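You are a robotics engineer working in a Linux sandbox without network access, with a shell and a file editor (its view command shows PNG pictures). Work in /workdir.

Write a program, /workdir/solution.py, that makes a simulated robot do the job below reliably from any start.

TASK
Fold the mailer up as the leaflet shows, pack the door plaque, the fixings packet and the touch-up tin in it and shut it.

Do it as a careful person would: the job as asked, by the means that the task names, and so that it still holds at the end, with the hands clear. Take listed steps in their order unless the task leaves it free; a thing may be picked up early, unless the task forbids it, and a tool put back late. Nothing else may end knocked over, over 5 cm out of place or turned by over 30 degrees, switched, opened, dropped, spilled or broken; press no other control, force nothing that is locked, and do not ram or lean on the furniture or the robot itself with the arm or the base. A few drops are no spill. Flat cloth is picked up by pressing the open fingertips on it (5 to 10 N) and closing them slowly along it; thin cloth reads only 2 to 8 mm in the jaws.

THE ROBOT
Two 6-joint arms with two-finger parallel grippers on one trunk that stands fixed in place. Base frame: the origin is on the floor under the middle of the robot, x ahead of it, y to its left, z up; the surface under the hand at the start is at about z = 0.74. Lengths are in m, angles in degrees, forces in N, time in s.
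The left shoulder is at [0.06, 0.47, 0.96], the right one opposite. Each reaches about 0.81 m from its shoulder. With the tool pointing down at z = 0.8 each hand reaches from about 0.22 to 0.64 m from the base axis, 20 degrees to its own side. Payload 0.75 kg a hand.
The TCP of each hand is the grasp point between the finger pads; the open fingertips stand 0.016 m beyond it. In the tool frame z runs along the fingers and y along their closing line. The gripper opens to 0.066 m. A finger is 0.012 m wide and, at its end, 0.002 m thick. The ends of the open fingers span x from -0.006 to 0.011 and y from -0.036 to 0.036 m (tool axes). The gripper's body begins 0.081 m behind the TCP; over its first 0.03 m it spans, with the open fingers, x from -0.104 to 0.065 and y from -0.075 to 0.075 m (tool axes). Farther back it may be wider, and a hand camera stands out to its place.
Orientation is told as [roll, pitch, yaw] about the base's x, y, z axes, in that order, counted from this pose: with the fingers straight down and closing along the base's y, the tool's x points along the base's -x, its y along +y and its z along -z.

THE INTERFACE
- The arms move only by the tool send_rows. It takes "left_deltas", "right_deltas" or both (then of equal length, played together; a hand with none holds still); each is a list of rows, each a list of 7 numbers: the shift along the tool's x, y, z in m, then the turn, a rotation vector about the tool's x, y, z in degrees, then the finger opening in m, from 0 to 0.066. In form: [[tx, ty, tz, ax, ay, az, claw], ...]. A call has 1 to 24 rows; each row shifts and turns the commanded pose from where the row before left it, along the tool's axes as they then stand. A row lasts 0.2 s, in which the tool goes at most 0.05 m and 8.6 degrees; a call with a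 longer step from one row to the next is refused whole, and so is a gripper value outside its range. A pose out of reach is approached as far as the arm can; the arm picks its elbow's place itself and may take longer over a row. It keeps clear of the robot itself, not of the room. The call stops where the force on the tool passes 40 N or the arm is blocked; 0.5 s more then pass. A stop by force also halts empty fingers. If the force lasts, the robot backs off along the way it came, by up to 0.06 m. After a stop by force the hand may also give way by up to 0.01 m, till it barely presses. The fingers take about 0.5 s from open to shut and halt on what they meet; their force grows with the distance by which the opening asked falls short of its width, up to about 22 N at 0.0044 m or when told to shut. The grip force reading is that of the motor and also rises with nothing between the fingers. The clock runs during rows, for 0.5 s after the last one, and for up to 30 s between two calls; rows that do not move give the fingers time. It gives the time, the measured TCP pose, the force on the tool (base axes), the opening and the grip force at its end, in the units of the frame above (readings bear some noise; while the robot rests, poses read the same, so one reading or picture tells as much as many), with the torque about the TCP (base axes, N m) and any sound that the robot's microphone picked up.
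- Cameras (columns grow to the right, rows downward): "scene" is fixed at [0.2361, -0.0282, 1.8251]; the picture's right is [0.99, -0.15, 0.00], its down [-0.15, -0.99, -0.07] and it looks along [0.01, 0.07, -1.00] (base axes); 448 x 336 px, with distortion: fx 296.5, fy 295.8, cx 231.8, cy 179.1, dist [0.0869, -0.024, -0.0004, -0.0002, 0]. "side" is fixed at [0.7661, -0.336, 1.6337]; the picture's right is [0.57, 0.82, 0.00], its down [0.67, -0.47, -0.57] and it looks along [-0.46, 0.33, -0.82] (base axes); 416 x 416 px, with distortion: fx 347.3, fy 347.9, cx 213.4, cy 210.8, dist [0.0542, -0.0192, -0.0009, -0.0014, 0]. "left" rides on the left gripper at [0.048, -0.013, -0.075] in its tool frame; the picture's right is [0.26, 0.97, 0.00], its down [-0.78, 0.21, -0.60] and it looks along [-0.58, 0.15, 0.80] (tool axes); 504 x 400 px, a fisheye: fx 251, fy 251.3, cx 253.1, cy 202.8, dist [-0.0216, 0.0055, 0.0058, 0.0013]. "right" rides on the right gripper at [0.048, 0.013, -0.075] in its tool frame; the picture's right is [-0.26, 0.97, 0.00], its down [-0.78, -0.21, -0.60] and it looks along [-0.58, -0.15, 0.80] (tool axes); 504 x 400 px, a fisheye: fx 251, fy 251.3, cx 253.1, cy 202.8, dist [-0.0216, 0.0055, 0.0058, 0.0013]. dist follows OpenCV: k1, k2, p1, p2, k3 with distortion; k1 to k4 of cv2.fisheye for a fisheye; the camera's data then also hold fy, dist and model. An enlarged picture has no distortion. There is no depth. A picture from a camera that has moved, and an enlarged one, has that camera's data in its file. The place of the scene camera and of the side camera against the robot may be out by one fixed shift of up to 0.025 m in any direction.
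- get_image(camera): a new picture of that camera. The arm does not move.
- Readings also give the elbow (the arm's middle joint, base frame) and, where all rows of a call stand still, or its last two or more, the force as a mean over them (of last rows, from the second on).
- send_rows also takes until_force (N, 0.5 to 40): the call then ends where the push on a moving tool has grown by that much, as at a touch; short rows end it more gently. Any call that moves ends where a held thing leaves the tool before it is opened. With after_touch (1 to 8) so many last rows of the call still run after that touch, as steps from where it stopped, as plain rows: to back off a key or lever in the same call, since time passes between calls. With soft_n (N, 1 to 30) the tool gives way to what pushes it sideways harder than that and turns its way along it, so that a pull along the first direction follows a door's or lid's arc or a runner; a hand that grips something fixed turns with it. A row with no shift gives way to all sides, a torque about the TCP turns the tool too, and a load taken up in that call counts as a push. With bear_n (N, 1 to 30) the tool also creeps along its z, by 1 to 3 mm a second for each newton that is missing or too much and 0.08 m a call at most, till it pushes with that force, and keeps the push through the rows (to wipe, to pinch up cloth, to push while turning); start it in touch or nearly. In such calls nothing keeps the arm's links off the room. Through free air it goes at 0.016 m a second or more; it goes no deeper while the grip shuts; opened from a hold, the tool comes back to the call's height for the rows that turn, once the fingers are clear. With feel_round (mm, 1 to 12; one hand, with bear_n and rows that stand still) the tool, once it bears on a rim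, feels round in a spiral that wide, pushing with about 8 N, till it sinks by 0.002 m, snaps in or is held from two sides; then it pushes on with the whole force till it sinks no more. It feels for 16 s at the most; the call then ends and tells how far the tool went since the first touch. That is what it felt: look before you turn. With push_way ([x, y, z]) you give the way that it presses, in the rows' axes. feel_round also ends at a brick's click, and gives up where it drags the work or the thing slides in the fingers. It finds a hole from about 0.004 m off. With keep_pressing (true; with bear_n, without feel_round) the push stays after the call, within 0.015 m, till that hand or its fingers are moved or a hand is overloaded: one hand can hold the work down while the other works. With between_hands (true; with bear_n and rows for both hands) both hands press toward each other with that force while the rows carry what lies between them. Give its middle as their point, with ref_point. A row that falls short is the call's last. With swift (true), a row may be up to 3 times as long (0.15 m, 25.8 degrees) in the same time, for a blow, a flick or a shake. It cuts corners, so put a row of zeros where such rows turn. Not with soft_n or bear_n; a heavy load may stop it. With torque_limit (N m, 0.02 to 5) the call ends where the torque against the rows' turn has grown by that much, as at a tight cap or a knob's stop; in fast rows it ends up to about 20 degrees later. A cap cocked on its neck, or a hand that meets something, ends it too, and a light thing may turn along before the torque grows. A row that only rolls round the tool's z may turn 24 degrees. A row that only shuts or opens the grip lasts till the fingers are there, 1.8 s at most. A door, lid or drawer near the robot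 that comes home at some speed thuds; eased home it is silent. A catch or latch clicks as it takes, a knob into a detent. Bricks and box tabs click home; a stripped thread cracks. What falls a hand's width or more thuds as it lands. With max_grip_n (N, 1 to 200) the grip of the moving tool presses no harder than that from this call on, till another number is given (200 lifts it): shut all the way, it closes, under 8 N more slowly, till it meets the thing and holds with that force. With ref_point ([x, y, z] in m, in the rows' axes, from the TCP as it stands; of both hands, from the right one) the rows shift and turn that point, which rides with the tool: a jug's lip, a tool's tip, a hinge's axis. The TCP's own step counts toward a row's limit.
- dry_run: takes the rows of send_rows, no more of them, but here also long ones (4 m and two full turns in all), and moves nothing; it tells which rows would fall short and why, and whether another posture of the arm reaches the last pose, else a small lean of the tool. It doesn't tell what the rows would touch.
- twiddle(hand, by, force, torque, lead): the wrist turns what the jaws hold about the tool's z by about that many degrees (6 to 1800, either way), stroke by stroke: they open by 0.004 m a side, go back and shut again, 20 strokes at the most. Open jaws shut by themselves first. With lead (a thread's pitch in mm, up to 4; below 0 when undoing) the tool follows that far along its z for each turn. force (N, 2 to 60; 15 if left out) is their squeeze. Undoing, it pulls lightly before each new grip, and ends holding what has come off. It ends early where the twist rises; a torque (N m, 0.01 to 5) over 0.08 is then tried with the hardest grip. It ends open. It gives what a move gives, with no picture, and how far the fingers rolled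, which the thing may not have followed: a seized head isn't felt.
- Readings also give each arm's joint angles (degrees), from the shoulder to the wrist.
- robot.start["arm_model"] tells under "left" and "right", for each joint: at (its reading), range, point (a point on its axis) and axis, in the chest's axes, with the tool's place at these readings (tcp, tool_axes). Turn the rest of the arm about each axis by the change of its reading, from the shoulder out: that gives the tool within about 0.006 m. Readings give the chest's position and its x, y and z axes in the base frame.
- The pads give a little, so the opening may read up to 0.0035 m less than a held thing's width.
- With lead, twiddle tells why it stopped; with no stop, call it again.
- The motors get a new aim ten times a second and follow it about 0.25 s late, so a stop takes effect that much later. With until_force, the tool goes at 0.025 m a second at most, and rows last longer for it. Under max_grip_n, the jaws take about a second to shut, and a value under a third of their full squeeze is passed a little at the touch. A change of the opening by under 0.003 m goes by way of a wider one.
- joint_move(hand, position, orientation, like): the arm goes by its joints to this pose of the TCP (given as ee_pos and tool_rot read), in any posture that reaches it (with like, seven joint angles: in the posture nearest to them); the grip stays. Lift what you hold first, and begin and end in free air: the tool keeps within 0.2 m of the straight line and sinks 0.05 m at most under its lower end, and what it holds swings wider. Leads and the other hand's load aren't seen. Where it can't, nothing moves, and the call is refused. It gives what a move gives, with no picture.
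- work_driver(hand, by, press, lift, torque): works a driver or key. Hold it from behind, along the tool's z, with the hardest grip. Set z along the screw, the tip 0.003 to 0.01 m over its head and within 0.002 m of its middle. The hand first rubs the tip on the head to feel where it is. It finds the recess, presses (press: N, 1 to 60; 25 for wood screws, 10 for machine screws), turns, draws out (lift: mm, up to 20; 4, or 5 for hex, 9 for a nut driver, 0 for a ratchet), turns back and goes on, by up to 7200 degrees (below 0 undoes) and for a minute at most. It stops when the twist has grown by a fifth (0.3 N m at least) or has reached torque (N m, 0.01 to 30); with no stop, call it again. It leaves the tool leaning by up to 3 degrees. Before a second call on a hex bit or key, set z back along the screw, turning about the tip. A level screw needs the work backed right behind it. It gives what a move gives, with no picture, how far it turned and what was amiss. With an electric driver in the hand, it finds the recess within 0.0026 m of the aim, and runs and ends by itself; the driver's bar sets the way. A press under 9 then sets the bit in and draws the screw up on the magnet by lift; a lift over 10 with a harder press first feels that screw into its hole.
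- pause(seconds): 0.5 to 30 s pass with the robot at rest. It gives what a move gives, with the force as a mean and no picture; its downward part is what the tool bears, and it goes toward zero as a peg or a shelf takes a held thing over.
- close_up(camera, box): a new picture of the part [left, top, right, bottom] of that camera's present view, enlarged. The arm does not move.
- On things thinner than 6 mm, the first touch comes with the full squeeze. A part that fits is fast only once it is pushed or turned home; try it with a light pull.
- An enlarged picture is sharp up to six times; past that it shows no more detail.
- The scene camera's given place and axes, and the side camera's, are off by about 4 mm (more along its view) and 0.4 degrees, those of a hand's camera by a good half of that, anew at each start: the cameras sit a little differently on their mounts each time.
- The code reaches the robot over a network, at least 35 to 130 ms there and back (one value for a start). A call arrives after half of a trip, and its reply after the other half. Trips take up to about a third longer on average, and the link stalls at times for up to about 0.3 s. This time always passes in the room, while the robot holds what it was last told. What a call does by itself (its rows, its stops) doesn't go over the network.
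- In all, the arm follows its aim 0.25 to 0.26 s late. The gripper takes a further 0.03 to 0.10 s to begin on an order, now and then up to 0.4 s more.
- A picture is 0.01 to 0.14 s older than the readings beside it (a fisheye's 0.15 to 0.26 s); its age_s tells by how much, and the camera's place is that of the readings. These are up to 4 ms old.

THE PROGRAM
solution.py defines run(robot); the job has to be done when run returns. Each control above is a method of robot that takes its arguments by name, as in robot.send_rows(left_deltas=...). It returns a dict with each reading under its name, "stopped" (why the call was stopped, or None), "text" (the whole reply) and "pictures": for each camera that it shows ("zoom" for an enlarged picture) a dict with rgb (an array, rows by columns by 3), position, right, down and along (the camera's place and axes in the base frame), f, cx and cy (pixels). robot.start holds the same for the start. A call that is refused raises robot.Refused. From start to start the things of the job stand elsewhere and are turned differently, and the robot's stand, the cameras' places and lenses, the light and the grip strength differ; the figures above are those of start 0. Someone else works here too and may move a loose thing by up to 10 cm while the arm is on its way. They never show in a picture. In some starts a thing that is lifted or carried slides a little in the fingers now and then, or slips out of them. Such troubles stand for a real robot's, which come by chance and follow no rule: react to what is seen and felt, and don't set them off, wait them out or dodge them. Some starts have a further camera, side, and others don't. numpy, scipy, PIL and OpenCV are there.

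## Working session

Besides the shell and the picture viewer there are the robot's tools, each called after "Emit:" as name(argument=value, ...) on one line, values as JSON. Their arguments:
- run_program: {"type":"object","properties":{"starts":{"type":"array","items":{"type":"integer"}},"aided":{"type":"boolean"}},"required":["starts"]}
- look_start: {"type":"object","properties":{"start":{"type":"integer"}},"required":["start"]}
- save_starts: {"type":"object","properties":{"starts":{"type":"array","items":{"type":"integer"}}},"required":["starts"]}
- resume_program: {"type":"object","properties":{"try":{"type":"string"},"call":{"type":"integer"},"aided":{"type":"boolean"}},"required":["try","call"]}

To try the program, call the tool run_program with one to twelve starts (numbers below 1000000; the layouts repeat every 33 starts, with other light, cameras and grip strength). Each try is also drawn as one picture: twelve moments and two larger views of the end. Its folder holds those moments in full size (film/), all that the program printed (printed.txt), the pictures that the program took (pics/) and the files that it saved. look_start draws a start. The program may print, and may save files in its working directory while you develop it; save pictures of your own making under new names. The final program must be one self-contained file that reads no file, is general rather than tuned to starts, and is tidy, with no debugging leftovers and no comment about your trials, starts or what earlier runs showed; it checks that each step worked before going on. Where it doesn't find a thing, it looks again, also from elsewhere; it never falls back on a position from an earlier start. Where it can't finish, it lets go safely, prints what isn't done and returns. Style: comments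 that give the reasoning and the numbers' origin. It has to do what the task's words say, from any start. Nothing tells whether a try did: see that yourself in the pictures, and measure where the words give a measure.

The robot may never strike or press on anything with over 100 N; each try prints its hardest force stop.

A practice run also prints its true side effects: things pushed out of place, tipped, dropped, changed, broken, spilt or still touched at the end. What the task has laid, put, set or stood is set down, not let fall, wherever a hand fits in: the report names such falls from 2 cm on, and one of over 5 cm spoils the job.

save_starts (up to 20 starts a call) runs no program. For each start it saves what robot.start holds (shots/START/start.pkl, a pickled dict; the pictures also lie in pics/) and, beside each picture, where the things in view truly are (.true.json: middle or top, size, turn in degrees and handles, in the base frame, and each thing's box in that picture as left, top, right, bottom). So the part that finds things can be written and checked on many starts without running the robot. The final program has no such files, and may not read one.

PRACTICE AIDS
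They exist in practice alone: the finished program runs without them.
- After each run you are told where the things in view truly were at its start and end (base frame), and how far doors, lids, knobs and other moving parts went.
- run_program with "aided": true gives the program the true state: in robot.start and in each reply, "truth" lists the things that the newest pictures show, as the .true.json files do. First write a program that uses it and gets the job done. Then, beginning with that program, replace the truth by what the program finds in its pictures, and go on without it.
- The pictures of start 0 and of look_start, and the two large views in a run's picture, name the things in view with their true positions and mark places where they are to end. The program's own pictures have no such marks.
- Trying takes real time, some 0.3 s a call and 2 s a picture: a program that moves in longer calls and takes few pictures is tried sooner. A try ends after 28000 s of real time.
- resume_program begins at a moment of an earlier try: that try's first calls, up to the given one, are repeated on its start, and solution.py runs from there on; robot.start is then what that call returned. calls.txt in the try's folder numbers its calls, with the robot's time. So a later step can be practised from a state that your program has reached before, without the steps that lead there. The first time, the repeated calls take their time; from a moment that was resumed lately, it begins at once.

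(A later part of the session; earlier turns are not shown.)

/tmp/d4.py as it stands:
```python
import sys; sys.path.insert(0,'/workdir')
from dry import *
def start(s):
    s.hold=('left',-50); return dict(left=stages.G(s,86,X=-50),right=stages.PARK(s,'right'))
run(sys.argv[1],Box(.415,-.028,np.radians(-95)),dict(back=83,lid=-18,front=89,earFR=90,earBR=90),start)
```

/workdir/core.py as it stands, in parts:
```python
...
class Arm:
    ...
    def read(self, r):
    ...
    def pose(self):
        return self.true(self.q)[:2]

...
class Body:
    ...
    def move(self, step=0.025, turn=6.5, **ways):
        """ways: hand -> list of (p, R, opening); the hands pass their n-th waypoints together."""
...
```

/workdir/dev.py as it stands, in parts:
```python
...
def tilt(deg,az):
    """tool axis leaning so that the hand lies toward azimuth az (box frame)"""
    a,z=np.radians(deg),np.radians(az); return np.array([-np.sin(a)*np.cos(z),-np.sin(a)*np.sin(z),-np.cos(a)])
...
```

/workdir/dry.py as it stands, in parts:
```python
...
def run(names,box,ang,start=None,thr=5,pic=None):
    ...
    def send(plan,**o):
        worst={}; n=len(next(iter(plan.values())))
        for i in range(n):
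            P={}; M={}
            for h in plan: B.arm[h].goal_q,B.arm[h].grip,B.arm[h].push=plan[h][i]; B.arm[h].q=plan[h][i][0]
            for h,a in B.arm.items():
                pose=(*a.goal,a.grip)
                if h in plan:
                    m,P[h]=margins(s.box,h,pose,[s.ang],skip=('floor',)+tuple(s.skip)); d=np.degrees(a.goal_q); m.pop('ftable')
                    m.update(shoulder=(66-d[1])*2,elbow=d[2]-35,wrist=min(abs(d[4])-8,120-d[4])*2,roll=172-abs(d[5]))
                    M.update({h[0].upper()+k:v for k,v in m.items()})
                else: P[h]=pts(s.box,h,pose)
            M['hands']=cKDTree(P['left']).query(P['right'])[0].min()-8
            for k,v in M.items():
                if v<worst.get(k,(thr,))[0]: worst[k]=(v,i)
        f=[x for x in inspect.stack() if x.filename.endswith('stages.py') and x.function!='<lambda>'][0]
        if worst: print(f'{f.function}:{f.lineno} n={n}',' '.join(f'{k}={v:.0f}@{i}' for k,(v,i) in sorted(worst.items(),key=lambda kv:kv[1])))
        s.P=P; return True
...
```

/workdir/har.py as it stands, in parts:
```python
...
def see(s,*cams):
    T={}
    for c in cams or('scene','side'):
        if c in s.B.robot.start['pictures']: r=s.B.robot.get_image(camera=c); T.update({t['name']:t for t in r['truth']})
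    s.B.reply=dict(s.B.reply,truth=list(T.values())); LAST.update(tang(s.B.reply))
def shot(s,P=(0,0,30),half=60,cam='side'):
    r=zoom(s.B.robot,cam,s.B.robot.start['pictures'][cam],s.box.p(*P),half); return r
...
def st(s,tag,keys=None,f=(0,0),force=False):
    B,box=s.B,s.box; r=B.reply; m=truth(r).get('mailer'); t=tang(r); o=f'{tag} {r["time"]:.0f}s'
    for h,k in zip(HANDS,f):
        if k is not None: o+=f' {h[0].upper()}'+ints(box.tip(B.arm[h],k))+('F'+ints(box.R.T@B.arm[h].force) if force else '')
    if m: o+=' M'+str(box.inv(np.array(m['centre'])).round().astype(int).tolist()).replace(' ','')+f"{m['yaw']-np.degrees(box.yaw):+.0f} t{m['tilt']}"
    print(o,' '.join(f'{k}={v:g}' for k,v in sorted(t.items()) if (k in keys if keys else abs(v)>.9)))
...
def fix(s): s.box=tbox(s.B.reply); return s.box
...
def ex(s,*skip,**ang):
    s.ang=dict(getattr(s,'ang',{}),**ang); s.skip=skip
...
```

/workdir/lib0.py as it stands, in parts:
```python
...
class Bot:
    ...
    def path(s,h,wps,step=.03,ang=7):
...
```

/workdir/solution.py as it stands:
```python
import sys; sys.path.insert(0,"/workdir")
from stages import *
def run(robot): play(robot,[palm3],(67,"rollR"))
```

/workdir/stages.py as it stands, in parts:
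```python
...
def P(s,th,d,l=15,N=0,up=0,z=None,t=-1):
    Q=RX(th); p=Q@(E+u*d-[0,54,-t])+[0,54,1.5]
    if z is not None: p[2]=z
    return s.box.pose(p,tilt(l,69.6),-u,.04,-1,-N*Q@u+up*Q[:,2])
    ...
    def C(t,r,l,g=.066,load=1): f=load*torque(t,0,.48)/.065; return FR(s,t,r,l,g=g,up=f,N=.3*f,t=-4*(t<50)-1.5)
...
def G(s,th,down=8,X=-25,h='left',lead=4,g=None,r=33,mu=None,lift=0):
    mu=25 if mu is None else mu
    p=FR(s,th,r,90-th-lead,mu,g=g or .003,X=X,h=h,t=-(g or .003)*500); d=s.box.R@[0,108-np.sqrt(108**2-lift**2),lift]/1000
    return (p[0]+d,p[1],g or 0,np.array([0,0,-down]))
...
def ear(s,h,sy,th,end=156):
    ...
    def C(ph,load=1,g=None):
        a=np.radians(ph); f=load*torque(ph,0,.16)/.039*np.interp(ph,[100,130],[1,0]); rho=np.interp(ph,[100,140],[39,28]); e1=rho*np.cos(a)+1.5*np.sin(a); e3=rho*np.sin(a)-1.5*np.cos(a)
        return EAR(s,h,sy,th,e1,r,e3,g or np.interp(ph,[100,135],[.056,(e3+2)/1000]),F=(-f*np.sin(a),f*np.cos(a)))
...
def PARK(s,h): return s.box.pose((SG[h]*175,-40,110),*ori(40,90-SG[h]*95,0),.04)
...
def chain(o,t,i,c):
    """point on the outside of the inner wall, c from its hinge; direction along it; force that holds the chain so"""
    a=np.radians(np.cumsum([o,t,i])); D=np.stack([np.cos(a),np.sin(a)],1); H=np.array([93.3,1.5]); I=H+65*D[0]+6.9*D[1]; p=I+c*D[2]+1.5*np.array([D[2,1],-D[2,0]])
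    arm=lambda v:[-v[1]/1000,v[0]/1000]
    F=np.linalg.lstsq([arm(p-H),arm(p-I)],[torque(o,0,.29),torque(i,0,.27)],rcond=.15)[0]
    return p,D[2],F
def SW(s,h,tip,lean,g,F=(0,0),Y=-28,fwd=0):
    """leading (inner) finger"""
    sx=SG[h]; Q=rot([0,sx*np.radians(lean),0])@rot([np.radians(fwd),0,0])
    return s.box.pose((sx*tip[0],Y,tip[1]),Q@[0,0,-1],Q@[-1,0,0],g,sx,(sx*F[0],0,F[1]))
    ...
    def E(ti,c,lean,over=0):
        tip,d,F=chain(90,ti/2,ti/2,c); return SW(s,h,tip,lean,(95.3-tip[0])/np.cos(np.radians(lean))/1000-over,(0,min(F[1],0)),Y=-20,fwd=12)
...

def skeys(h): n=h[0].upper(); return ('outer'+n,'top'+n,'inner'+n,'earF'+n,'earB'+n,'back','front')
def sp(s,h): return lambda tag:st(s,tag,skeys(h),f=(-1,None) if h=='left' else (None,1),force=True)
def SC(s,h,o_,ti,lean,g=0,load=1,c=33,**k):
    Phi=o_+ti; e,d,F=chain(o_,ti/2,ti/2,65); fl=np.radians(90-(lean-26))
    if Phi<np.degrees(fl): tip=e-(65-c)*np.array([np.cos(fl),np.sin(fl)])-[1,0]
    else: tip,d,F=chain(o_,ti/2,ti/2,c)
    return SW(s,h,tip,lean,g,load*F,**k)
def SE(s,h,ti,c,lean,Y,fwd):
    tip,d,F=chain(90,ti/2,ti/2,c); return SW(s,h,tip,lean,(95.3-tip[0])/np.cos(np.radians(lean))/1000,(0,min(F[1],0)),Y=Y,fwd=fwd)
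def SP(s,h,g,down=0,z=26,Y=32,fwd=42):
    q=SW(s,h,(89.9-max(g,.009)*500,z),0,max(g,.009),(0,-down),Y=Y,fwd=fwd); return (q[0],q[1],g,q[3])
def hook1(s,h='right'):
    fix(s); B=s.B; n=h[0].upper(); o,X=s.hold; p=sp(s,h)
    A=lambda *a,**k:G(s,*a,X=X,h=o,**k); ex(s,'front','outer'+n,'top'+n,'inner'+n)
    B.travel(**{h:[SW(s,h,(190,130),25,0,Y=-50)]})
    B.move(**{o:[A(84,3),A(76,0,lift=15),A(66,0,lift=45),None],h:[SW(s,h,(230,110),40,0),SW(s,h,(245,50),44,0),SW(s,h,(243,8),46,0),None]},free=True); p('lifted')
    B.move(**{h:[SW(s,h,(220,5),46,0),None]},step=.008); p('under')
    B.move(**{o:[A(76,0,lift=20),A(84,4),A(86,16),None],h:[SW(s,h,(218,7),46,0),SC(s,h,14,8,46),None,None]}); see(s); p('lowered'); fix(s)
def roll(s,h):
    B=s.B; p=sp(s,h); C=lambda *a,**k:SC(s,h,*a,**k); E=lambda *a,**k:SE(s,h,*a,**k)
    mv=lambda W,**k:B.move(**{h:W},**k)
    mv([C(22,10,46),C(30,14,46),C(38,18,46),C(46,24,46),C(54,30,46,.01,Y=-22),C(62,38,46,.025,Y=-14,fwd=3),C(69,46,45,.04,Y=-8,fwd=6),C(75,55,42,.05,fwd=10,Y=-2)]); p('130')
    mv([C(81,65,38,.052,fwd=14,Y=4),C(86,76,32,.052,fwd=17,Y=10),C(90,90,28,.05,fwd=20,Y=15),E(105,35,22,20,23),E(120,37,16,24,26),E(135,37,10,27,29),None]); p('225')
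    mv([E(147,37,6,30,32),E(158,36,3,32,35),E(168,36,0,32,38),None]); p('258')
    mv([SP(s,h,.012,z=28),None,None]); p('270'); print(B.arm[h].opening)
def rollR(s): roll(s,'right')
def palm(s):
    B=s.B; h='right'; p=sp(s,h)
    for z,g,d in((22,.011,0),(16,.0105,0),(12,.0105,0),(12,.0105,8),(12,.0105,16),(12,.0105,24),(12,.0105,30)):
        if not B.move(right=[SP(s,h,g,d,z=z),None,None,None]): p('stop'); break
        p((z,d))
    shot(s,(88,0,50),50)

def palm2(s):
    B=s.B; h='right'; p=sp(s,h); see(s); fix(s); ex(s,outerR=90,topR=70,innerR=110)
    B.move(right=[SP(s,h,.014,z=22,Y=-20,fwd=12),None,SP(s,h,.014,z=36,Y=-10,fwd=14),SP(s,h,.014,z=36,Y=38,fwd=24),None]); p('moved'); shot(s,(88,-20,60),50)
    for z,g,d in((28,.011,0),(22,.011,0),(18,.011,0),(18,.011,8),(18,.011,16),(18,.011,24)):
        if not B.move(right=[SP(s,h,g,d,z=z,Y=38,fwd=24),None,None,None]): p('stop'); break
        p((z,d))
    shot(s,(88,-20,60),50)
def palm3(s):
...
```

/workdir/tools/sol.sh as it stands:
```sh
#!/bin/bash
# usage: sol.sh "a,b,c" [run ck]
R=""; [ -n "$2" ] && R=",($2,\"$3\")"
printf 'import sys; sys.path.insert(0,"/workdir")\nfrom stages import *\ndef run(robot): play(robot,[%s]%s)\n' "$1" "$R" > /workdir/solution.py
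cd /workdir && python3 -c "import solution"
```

View /workdir/view/a.png

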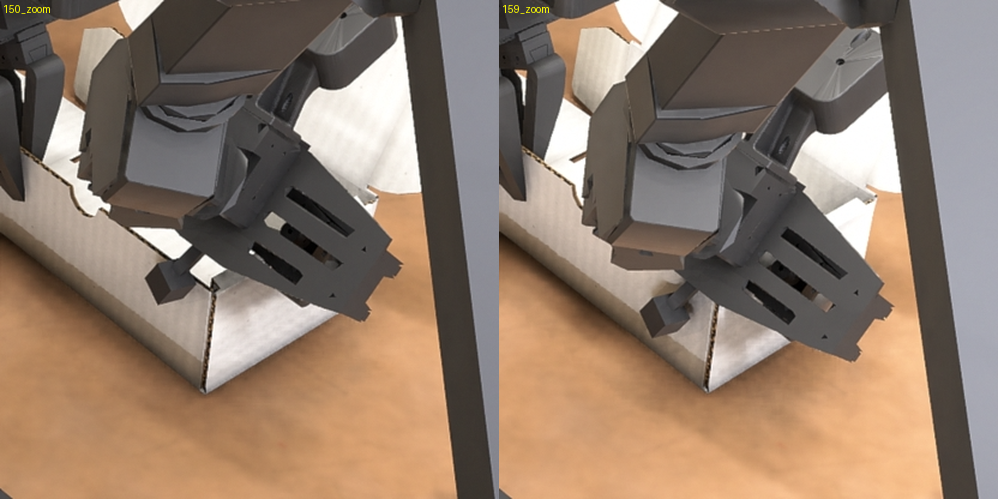

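```bash
cd /workdir; python3 - <<'E'
t=open('stages.py').read()
i=t.index('def skeys(h)'); t=t[:i]+'''
def skeys(h): n=h[0].upper(); return ('outer'+n,'top'+n,'inner'+n,'earF'+n,'earB'+n,'back','front')
def sp(s,h): return lambda tag:st(s,tag,skeys(h),f=(-1,None) if h=='left' else (None,1),force=True)
def SC(s,h,o_,ti,lean,g=0,load=1,c=33,**k):
    Phi=o_+ti; e,d,F=chain(o_,ti/2,ti/2,65); fl=np.radians(90-(lean-26))
    if Phi<np.degrees(fl): tip=e-(65-c)*np.array([np.cos(fl),np.sin(fl)])-[1,0]
    else: tip,d,F=chain(o_,ti/2,ti/2,c)
    return SW(s,h,tip,lean,g,load*F,**k)
def SE(s,h,ti,c,lean,Y=-20,fwd=12):
    tip,d,F=chain(90,ti/2,ti/2,c); return SW(s,h,tip,lean,(95.3-tip[0])/np.cos(np.radians(lean))/1000,(0,min(F[1],0)),Y=Y,fwd=fwd)
def SP(s,h,g,down=0,z=26,Y=0,fwd=20,lean=0):
    q=SW(s,h,(90.6-max(g,.009)*500,z),lean,max(g,.009),(0,-down),Y=Y,fwd=fwd); return (q[0],q[1],g,q[3])
def rolled(s,h,q,deg):
    """pose q turned with the box about the bottom edge on side h"""
    o=s.box.p(SG[h]*95,0,0); Q=rot(s.box.R[:,1]*np.radians(SG[h]*deg)); return (o+Q@(q[0]-o),Q@q[1],*q[2:])
def hook(s,h,up,down):
    fix(s); B=s.B; n=h[0].upper(); o=HANDS[h=='left']; p=sp(s,h); ex(s,'front','outer'+n,'top'+n,'inner'+n)
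    B.move(**{o:up,h:[SW(s,h,(230,110),40,0),SW(s,h,(245,50),44,0),SW(s,h,(243,8),46,0),None]},free=True); see(s); p('lifted'); shot(s,(SG[h]*120,0,30),80)
    B.move(**{h:[SW(s,h,(220,5),46,0),None]},step=.008); p('under')
    B.move(**{o:down,h:[SW(s,h,(218,7),46,0),SC(s,h,14,8,46),None,None]}); see(s); p('lowered'); fix(s)
def hookR(s):
    fix(s); A=lambda *a,**k:G(s,*a,X=-50,**k)
    hook(s,'right',[A(84,3),A(64,0,lift=12),A(54,0,lift=44),None],[A(64,0,lift=14),A(80,3),A(86,16),None])
def hookL(s):
    fix(s); A=lambda deg,d:rolled(s,'right',SP(s,'right',0,d),deg)
    hook(s,'left',[A(0,4),A(8,2),A(14,2),None],[A(7,2),A(0,4),A(0,14),None])
def roll(s,h):
    B=s.B; p=sp(s,h); C=lambda *a,**k:SC(s,h,*a,**k); E=lambda *a,**k:SE(s,h,*a,**k); P=lambda *a,**k:SP(s,h,*a,**k); n=h[0].upper()
    mv=lambda W,**k:B.move(**{h:W},**k)
    mv([C(22,10,46),C(30,14,46),C(38,18,46),C(46,24,46),C(54,30,46,.01),C(62,38,46,.025),C(69,46,45,.04,Y=-26),C(75,55,42,.05,fwd=4,Y=-24)]); p('130')
    mv([C(81,65,38,.052,fwd=8,Y=-22),C(86,76,32,.052,fwd=10,Y=-20),C(90,90,28,.05,fwd=12,Y=-20),E(105,35,22),E(120,37,16),E(135,39,10),None]); p('225')
    mv([E(147,39,6),E(158,38,3),E(168,36,0),P(.014,z=34,Y=-15,fwd=14),None]); see(s); p('258'); fix(s); ex(s,'outer'+n,'top'+n,'inner'+n,'earF'+n,'earB'+n,**{'outer'+n:90,'top'+n:70,'inner'+n:110})
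def palm(s,h):
    B=s.B; p=sp(s,h); P=lambda *a,**k:SP(s,h,*a,**k); mv=lambda W,**k:B.move(**{h:W},**k); f=43
    mv([P(.014,z=40,Y=36,fwd=28),P(.014,z=40,Y=38,fwd=f),P(.011,z=26,Y=38,fwd=f),None]); p('ready')
    for z,d in((16,6),(16,14),(16,18),(16,22),(16,25),(16,28)):
        ok=mv([P(.0105,d,z=z,Y=39,fwd=f),None,None]); p((z,d))
        if not ok or 'click' in B.reply['text']: break
def rollR(s): roll(s,'right')
def rollL(s): roll(s,'left')
def palmR(s): palm(s,'right')
def palmL(s): palm(s,'left')
def holdR(s):
    B=s.B; P=lambda *a,**k:SP(s,'right',*a,**k); A=lambda *a,**k:G(s,*a,X=-50,**k); see(s); fix(s)
    B.move(right=[P(.02,z=30,Y=36,fwd=43),P(.02,z=30,Y=20,fwd=30),P(.02),None,P(0),None,None,P(0,14)]); ex(s,*s.skip,'front',front=88,back=83)
    B.move(left=[A(88,4),A(88,0,lead=0,g=.03),None,A(88,0,lead=0,g=.03,r=85),PARK(s,'left')]); see(s); st(s,'let go'); fix(s)
def earFL(s): fix(s); ear(s,'left',-1,85)
def earBL(s): fix(s); ear(s,'left',1,85)
'''
open('stages.py','w').write(t)
E
python3 /tmp/d4.py hookR,rollR,palmR,holdR,earFL,earBL,hookL,rollL,palmL | grep -v ^0.06; tools/sol.sh hookR,rollR,palmR,holdR,earFL,earBL,hookL,rollL,palmL 66 earBR
```

```text
hook:234 n=21 Lwrist=2@18
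hook:236 n=11 Lwrist=2@0
palm:251 n=8 Rfront=0@5
palm:253 n=4 Rfront=0@0
palm:253 n=5 Rfront=0@0
palm:253 n=4 Rfront=0@0
palm:253 n=4 Rfront=0@0
palm:253 n=3 Rfront=0@0
palm:253 n=3 Rfront=0@0
holdR:261 n=23 Rfront=0@0
ear:108 n=6 Lfront=2@3
ear:110 n=10 Lfront=2@0
ear:107 n=6 LwingL=0@5
ear:108 n=6 LwingL=0@0 Lback=0@1
ear:110 n=10 Lback=0@0 LwingL=0@0
hook:234 n=20 RouterR=0@0 RtopR=0@0 RinnerR=0@0 RearFR=0@0
hook:236 n=9 RouterR=0@0 RtopR=0@0 RinnerR=0@0 RearFR=0@0
palm:251 n=8 Lfront=0@5
palm:253 n=4 Lfront=0@0
palm:253 n=5 Lfront=0@0
palm:253 n=4 Lfront=0@0
palm:253 n=4 Lfront=0@0
palm:253 n=3 Lfront=0@0
palm:253 n=3 Lfront=0@0
```

Emit:
resume_program(try="066_start27", call=100, aided=true)

```text
start 27: the program ran to its end; ended at 281 s after 62 calls; force stops 0; side effects: mailer right side is still touched; mailer right inner is still touched; mailer left inner is still touched; mailer front is still touched; mailer left side is still touched; picture: runs/073_start27/film.png
truly, at the start (base frame, m): mailer middle [0.324, -0.002, 0.741], turned -87.0 degrees; door plaque middle [0.3, 0.336, 0.748], turned 127.0 degrees; mailer inside top [0.328, -0.002, 0.743], turned -87.0 degrees; fixings packet middle [0.381, -0.291, 0.748], turned 132.0 degrees; touch-up tin middle [0.486, -0.314, 0.748], turned -162.0 degrees; mailer left back ear middle [0.403, 0.116, 0.741], turned to 0.0 degrees (shut 90.0, open 0.0); mailer left lid wing middle [0.49, 0.112, 0.741], turned to 0.0 degrees (shut 90.0, open 0.0); mailer left outer wall middle [0.317, 0.124, 0.741], turned to -0.0 degrees (shut 90.0, open 0.0); mailer left wall top middle [0.316, 0.16, 0.741], turned to 0.0 degrees (shut 90.0, open 0.0); mailer back wall middle [0.41, 0.002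, 0.741], turned to -0.0 degrees (shut 90.0, open 0.0); mailer left inner wall middle [0.314, 0.195, 0.741], turned to 0.0 degrees (shut 90.0, open 0.0); mailer lid middle [0.495, 0.006, 0.741], turned to -0.0 degrees (shut 90.0, open 0.0); mailer left front ear middle [0.233, 0.107, 0.741], turned to -0.0 degrees (shut 90.0, open 0.0); mailer tuck flap middle [0.576, 0.011, 0.741], turned to -0.0 degrees (shut 90.0, open 0.0); mailer front wall middle [0.238, -0.006, 0.741], turned to 0.0 degrees (shut 90.0, open 0.0); mailer right back ear middle [0.414, -0.111, 0.741], turned to 0.0 degrees (shut 90.0, open 0.0)
truly, at the end (base frame, m): mailer middle [0.426, -0.035, 0.741], turned -106.0 degrees; door plaque middle [0.3, 0.336, 0.748], turned 127.0 degrees; mailer inside top [0.43, -0.036, 0.743], turned -106.0 degrees; fixings packet middle [0.392, -0.283, 0.748], turned 127.0 degrees; touch-up tin middle [0.497, -0.265, 0.748], turned -162.0 degrees; mailer left outer wall middle [0.451, 0.055, 0.774], turned to 90.3 degrees (shut 90.0, open 0.0); mailer left inner wall middle [0.449, 0.049, 0.777], turned to 107.8 degrees (shut 90.0, open 0.0); mailer right inner wall middle [0.402, -0.119, 0.776], turned to 105.4 degrees (shut 90.0, open 0.0); mailer right outer wall middle [0.401, -0.125, 0.774], turned to 89.7 degrees (shut 90.0, open 0.0); mailer right back ear middle [0.435, -0.131, 0.776], turned to 89.5 degrees (shut 90.0, open 0.0); mailer right wall top middle [0.402, -0.122, 0.807], turned to 74.8 degrees (shut 90.0, open 0.0); mailer left front ear middle [0.417, 0.061, 0.776], turned to 89.9 degrees (shut 90.0, open 0.0); mailer left wall top middle [0.45, 0.051, 0.808], turned to 72.3 degrees (shut 90.0, open 0.0); mailer left back ear middle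 [0.484, 0.042, 0.776], turned to 89.9 degrees (shut 90.0, open 0.0); mailer right front ear middle [0.368, -0.112, 0.776], turned to 89.5 degrees (shut 90.0, open 0.0); mailer back wall middle [0.482, -0.051, 0.774], turned to 82.3 degrees (shut 90.0, open 0.0)
truly, parts that move: mailer left back ear turns from 90 (shut) to 0 (open) degrees: 0 at the start, -16.2 to 161.8 on the way, 89.9 at the end; mailer left lid wing turns from 90 (shut) to 0 (open) degrees: 0 at the start, -0.6 to 0 on the way, -0.2 at the end; mailer left outer wall turns from 90 (shut) to 0 (open) degrees: -0 at the start, -0 to 90.9 on the way, 90.3 at the end; mailer left wall top turns from 90 (shut) to 0 (open) degrees: 0 at the start, 0 to 80 on the way, 72.3 at the end; mailer back wall turns from 90 (shut) to 0 (open) degrees: -0 at the start, -0 to 83.6 on the way, 82.3 at the end; mailer left inner wall turns from 90 (shut) to 0 (open) degrees: 0 at the start, -0.1 to 110.3 on the way, 107.8 at the end; mailer lid turns from 90 (shut) to 0 (open) degrees: -0 at the start, -17.5 to -0 on the way, -17.5 at the end; mailer left front ear turns from 90 (shut) to 0 (open) degrees: -0 at the start, -0 to 161 on the way, 89.9 at the end
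rR=117 outerR=90.3 topR=62.7 wingR=1.3
== holdR call 124
behind 228s L[-130,-80,30] R[88,16,31] M[-1,0,3]+0 t1 earFL=0.7 front=87.1
60 230s L[-108,-26,35] R[88,16,31] M[0,0,3]+0 t1 earFL=68.2
120 232s L[-72,-29,33] R[88,15,31] M[0,-1,3]+0 t1 earFL=125.5 front=84.8
shut 234s L[-64,-45,30] R[90,15,31] M[1,1,2]-1 t0 earFL=161 front=84.5
0.0155
held 237s L[-63,-44,30] R[90,15,31] M[1,1,2]-1 t1 earFL=160.8 front=84.5
rest 239s L[-167,-38,80] R[90,15,30] M[1,0,2]-1 t0 earFL=91.5 front=81.6
== earFL call 133
behind 243s L[-130,80,28] R[88,15,30] M[0,0,2]-0 t0 back=81.7 earBL=-13.9 wingL=0
60 245s L[-107,25,34] R[88,15,30] M[1,-1,3]+1 t1 earBL=66.6 wingL=0
120 246s L[-73,28,36] R[89,15,30] M[1,-1,3]+1 t1 back=81.9 earBL=124.7 wingL=0
shut 248s L[-67,46,31] R[89,15,30] M[1,-1,4]+1 t1 back=82 earBL=161.7 wingL=-0.6
0.0148
held 251s L[-66,46,31] R[89,15,30] M[1,-1,4]+1 t2 back=82 earBL=161.8 wingL=-0.6
rest 254s L[-168,39,78] R[89,15,30] M[1,-2,2]+1 t0 back=82 earBL=91 wingL=-0.2
== earBL call 142
lifted 258s L[-241,-27,11]F[-3,-9,7] M[6,-15,23]+0 t13 back=82 front=81.8 innerL=-0.1 topL=0.2
under 260s L[-218,-28,7]F[-4,-10,8] M[6,-15,23]+0 t13 back=82 front=81.8 innerL=-0.1 outerL=0.1 topL=0.2
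lowered 263s L[-211,-27,12]F[-3,-2,-8] M[1,-11,3]-1 t1 back=82 front=81.7 innerL=6.7 outerL=9.3 topL=7.2
== hookL call 150
130 265s L[-89,-26,102]F[-2,1,-5] M[0,0,3]-0 t1 earBL=91 earFL=91.5 innerL=4.8 outerL=90.1 topL=5.5
225 267s L[-60,-26,37]F[-12,-11,4] M[1,0,1]-0 t0 earBL=95.6 earFL=95.6 front=81.9 innerL=64.4 outerL=90.9 topL=80
258 270s L[-79,-22,30]F[12,7,-8] M[0,2,4]-1 t1 earBL=89.4 earFL=89.4 front=81.9 innerL=98.7 outerL=89.3 topL=73.7
== rollL call 155
ready 272s L[-80,38,33]F[-5,-5,9] M[1,19,3]-11 t1 back=82.2 earBL=90.1 earFL=90.1 innerL=110.3 outerL=90.4 topL=69.7
(16, 6) 274s L[-80,38,19]F[-9,-7,15] M[2,18,1]-11 t0 back=82.2 earBL=90 earFL=90 innerL=108 outerL=90.4 topL=72.1
(16, 14) 276s L[-80,38,17]F[3,2,21] M[2,18,1]-11 t0 back=82.2 earBL=90 earFL=90 innerL=107.8 outerL=90.4 topL=72.3
(16, 18) 277s L[-80,38,17]F[2,2,27] M[2,18,1]-11 t0 back=82.2 earBL=90 earFL=90 innerL=107.8 outerL=90.4 topL=72.3
(16, 22) 278s L[-79,38,16]F[6,5,30] M[2,18,1]-11 t0 back=82.3 earBL=90 earFL=90 innerL=107.8 outerL=90.4 topL=72.3
(16, 25) 280s L[-79,38,16]F[12,9,34] M[2,18,1]-11 t0 back=82.3 earBL=90 earFL=90 innerL=107.8 outerL=90.4 topL=72.3
(16, 28) 281s L[-80,37,16]F[9,8,36] M[2,18,1]-11 t0 back=82.3 earBL=89.9 earFL=89.9 innerL=107.8 outerL=90.3 topL=72.3
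== palmL call 162
```

```bash
cd /workdir; head -22 runs/073_start27/printed.txt
```

```text
RESUME MISMATCH 0.0016000000000000458
lifted 196s R[237,-23,17]F[0,-8,17] M[-1,4,26]+0 t23 back=78.6 earFR=90.9 front=34.8 innerR=-0.1 outerR=0.2 topR=0.8
under 198s R[219,-19,14]F[12,-9,21] M[-2,3,25]+0 t23 back=78.5 earBR=87.2 earFR=90.9 front=34.9 innerR=-0.1 outerR=0.2 topR=0.8
lowered 201s R[213,-20,16]F[4,4,-8] M[-5,0,1]+0 t0 back=77.3 earBR=87.2 earFR=90.9 front=89.5 innerR=6.5 outerR=6.7 topR=6.9
== hookR call 108
130 204s R[88,-22,100]F[4,-2,-2] M[0,0,2]-0 t0 back=77.3 earBR=87.7 earFR=90.9 front=89.7 innerR=10.2 outerR=83.9 topR=20
225 206s R[61,-20,34]F[7,-6,3] M[0,0,1]-0 t0 back=78.1 earBR=89 earFR=90.9 front=89.9 innerR=83 outerR=88.4 topR=64.3
258 209s R[80,-22,27]F[-20,7,-7] M[3,-1,3]-0 t1 back=78.8 earBR=89.6 earFR=89.5 front=89.9 innerR=112.6 outerR=89.7 topR=58.8
== rollR call 113
ready 211s R[76,34,31]F[5,-8,9] M[-3,6,1]+4 t0 back=79.3 earBR=89.9 earFR=90 front=87.6 innerR=121.8 outerR=90.4 topR=53.6
(16, 6) 213s R[76,35,15]F[2,-6,12] M[-3,6,1]+4 t0 back=79.5 earBR=90 earFR=90 front=87.6 innerR=121.8 outerR=90.4 topR=55.3
(16, 14) 214s R[77,35,15]F[-17,7,20] M[-3,6,1]+4 t0 back=79.9 earBR=89.9 earFR=89.9 front=87.6 innerR=120.2 outerR=90.3 topR=57.5
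(16, 18) 216s R[77,35,14]F[-19,6,25] M[-3,6,1]+4 t0 back=80.1 earBR=89.7 earFR=89.7 front=87.6 innerR=118.1 outerR=90.2 topR=59.6
   >> 217.8 ['stopped in row 4 (right hand): the held thing left the tool; the commanded pose is now the measured one']
(16, 22) 218s R[76,34,15]F[1,-1,-1] M[-3,6,1]+3 t0 back=80.5 earBR=89.8 earFR=89.6 front=88.4 innerR=116.9 outerR=90.2 topR=60.6
== palmR call 118
let go 225s L[-172,-38,113] R[92,7,31] M[3,-5,3]-2 t1 back=80.9 earBR=89.8 earFR=89.8 front=88.7 innerR=117 outerR=90.3 topR=62.7 wingR=1.3
== holdR call 124
behind 228s L[-130,-80,30] R[88,16,31] M[-1,0,3]+0 t1 earFL=0.7 front=87.1
60 230s L[-108,-26,35] R[88,16,31] M[0,0,3]+0 t1 earFL=68.2
120 232s L[-72,-29,33] R[88,15,31] M[0,-1,3]+0 t1 earFL=125.5 front=84.8
shut 234s L[-64,-45,30] R[90,15,31] M[1,1,2]-1 t0 earFL=161 front=84.5
```

```bash
cd /workdir; cat > /tmp/d6.py <<'E'
import sys; sys.path.insert(0,'/workdir')
from dry import *
for b in eval(sys.argv[2]):
    print('--',b)
    try: run(sys.argv[1],Box(b[0],b[1],np.radians(b[2])),dict(back=36),lambda s:dict(left=s.box.pose((-110,0,90),tilt(15,180),[-1,0,0]),right=s.box.pose((110,0,90),tilt(15,0),[-1,0,0])))
    except Trouble as e: print(e)
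E
python3 /tmp/d6.py lift1 "[(.43,-.03,-118),(.43,-.01,-105),(.42,0,-92),(.40,0,-92)]" | grep -v ^0.0
```

```text
-- (0.43, -0.03, -118)
lift1:179 n=1 RwingR=4@0
lift1:180 n=7 RwingR=0@2 RearBR=3@5
lift1:186 n=7 Rlid=0@1
lift1:187 n=13 Lstand=4@11
lift1:188 n=11 Rlid=0@9
lift1:189 n=10 Lfront=3@2
-- (0.43, -0.01, -105)
lift1:179 n=1 RwingR=4@0
lift1:180 n=7 RwingR=0@2 RearBR=3@5
lift1:186 n=7 Rlid=0@1
lift1:187 n=13 Lstand=-2@9
lift1:188 n=11 Rlid=0@9
lift1:189 n=10 Lfront=3@2
-- (0.42, 0, -92)
lift1:178 n=24 Lstand=-5@23
lift1:179 n=1 Lstand=-5@0 RwingR=4@0
lift1:179 n=9 Lstand=-5@0
lift1:180 n=7 RwingR=0@2 RearBR=3@5
lift1:186 n=7 Rlid=0@1
lift1:187 n=13 Lstand=-13@9
lift1:188 n=11 Rlid=0@9
lift1:189 n=10 Lfront=3@2
-- (0.4, 0, -92)
lift1:178 n=24 Lstand=-21@23
lift1:179 n=1 Lstand=-25@0 RwingR=4@0
lift1:179 n=9 Lstand=-25@0
lift1:180 n=7 RwingR=0@2 RearBR=3@5
lift1:186 n=7 Rlid=0@1
lift1:187 n=13 Lstand=-25@0
lift1:188 n=11 Rlid=0@9
lift1:189 n=10 Lfront=3@2
```

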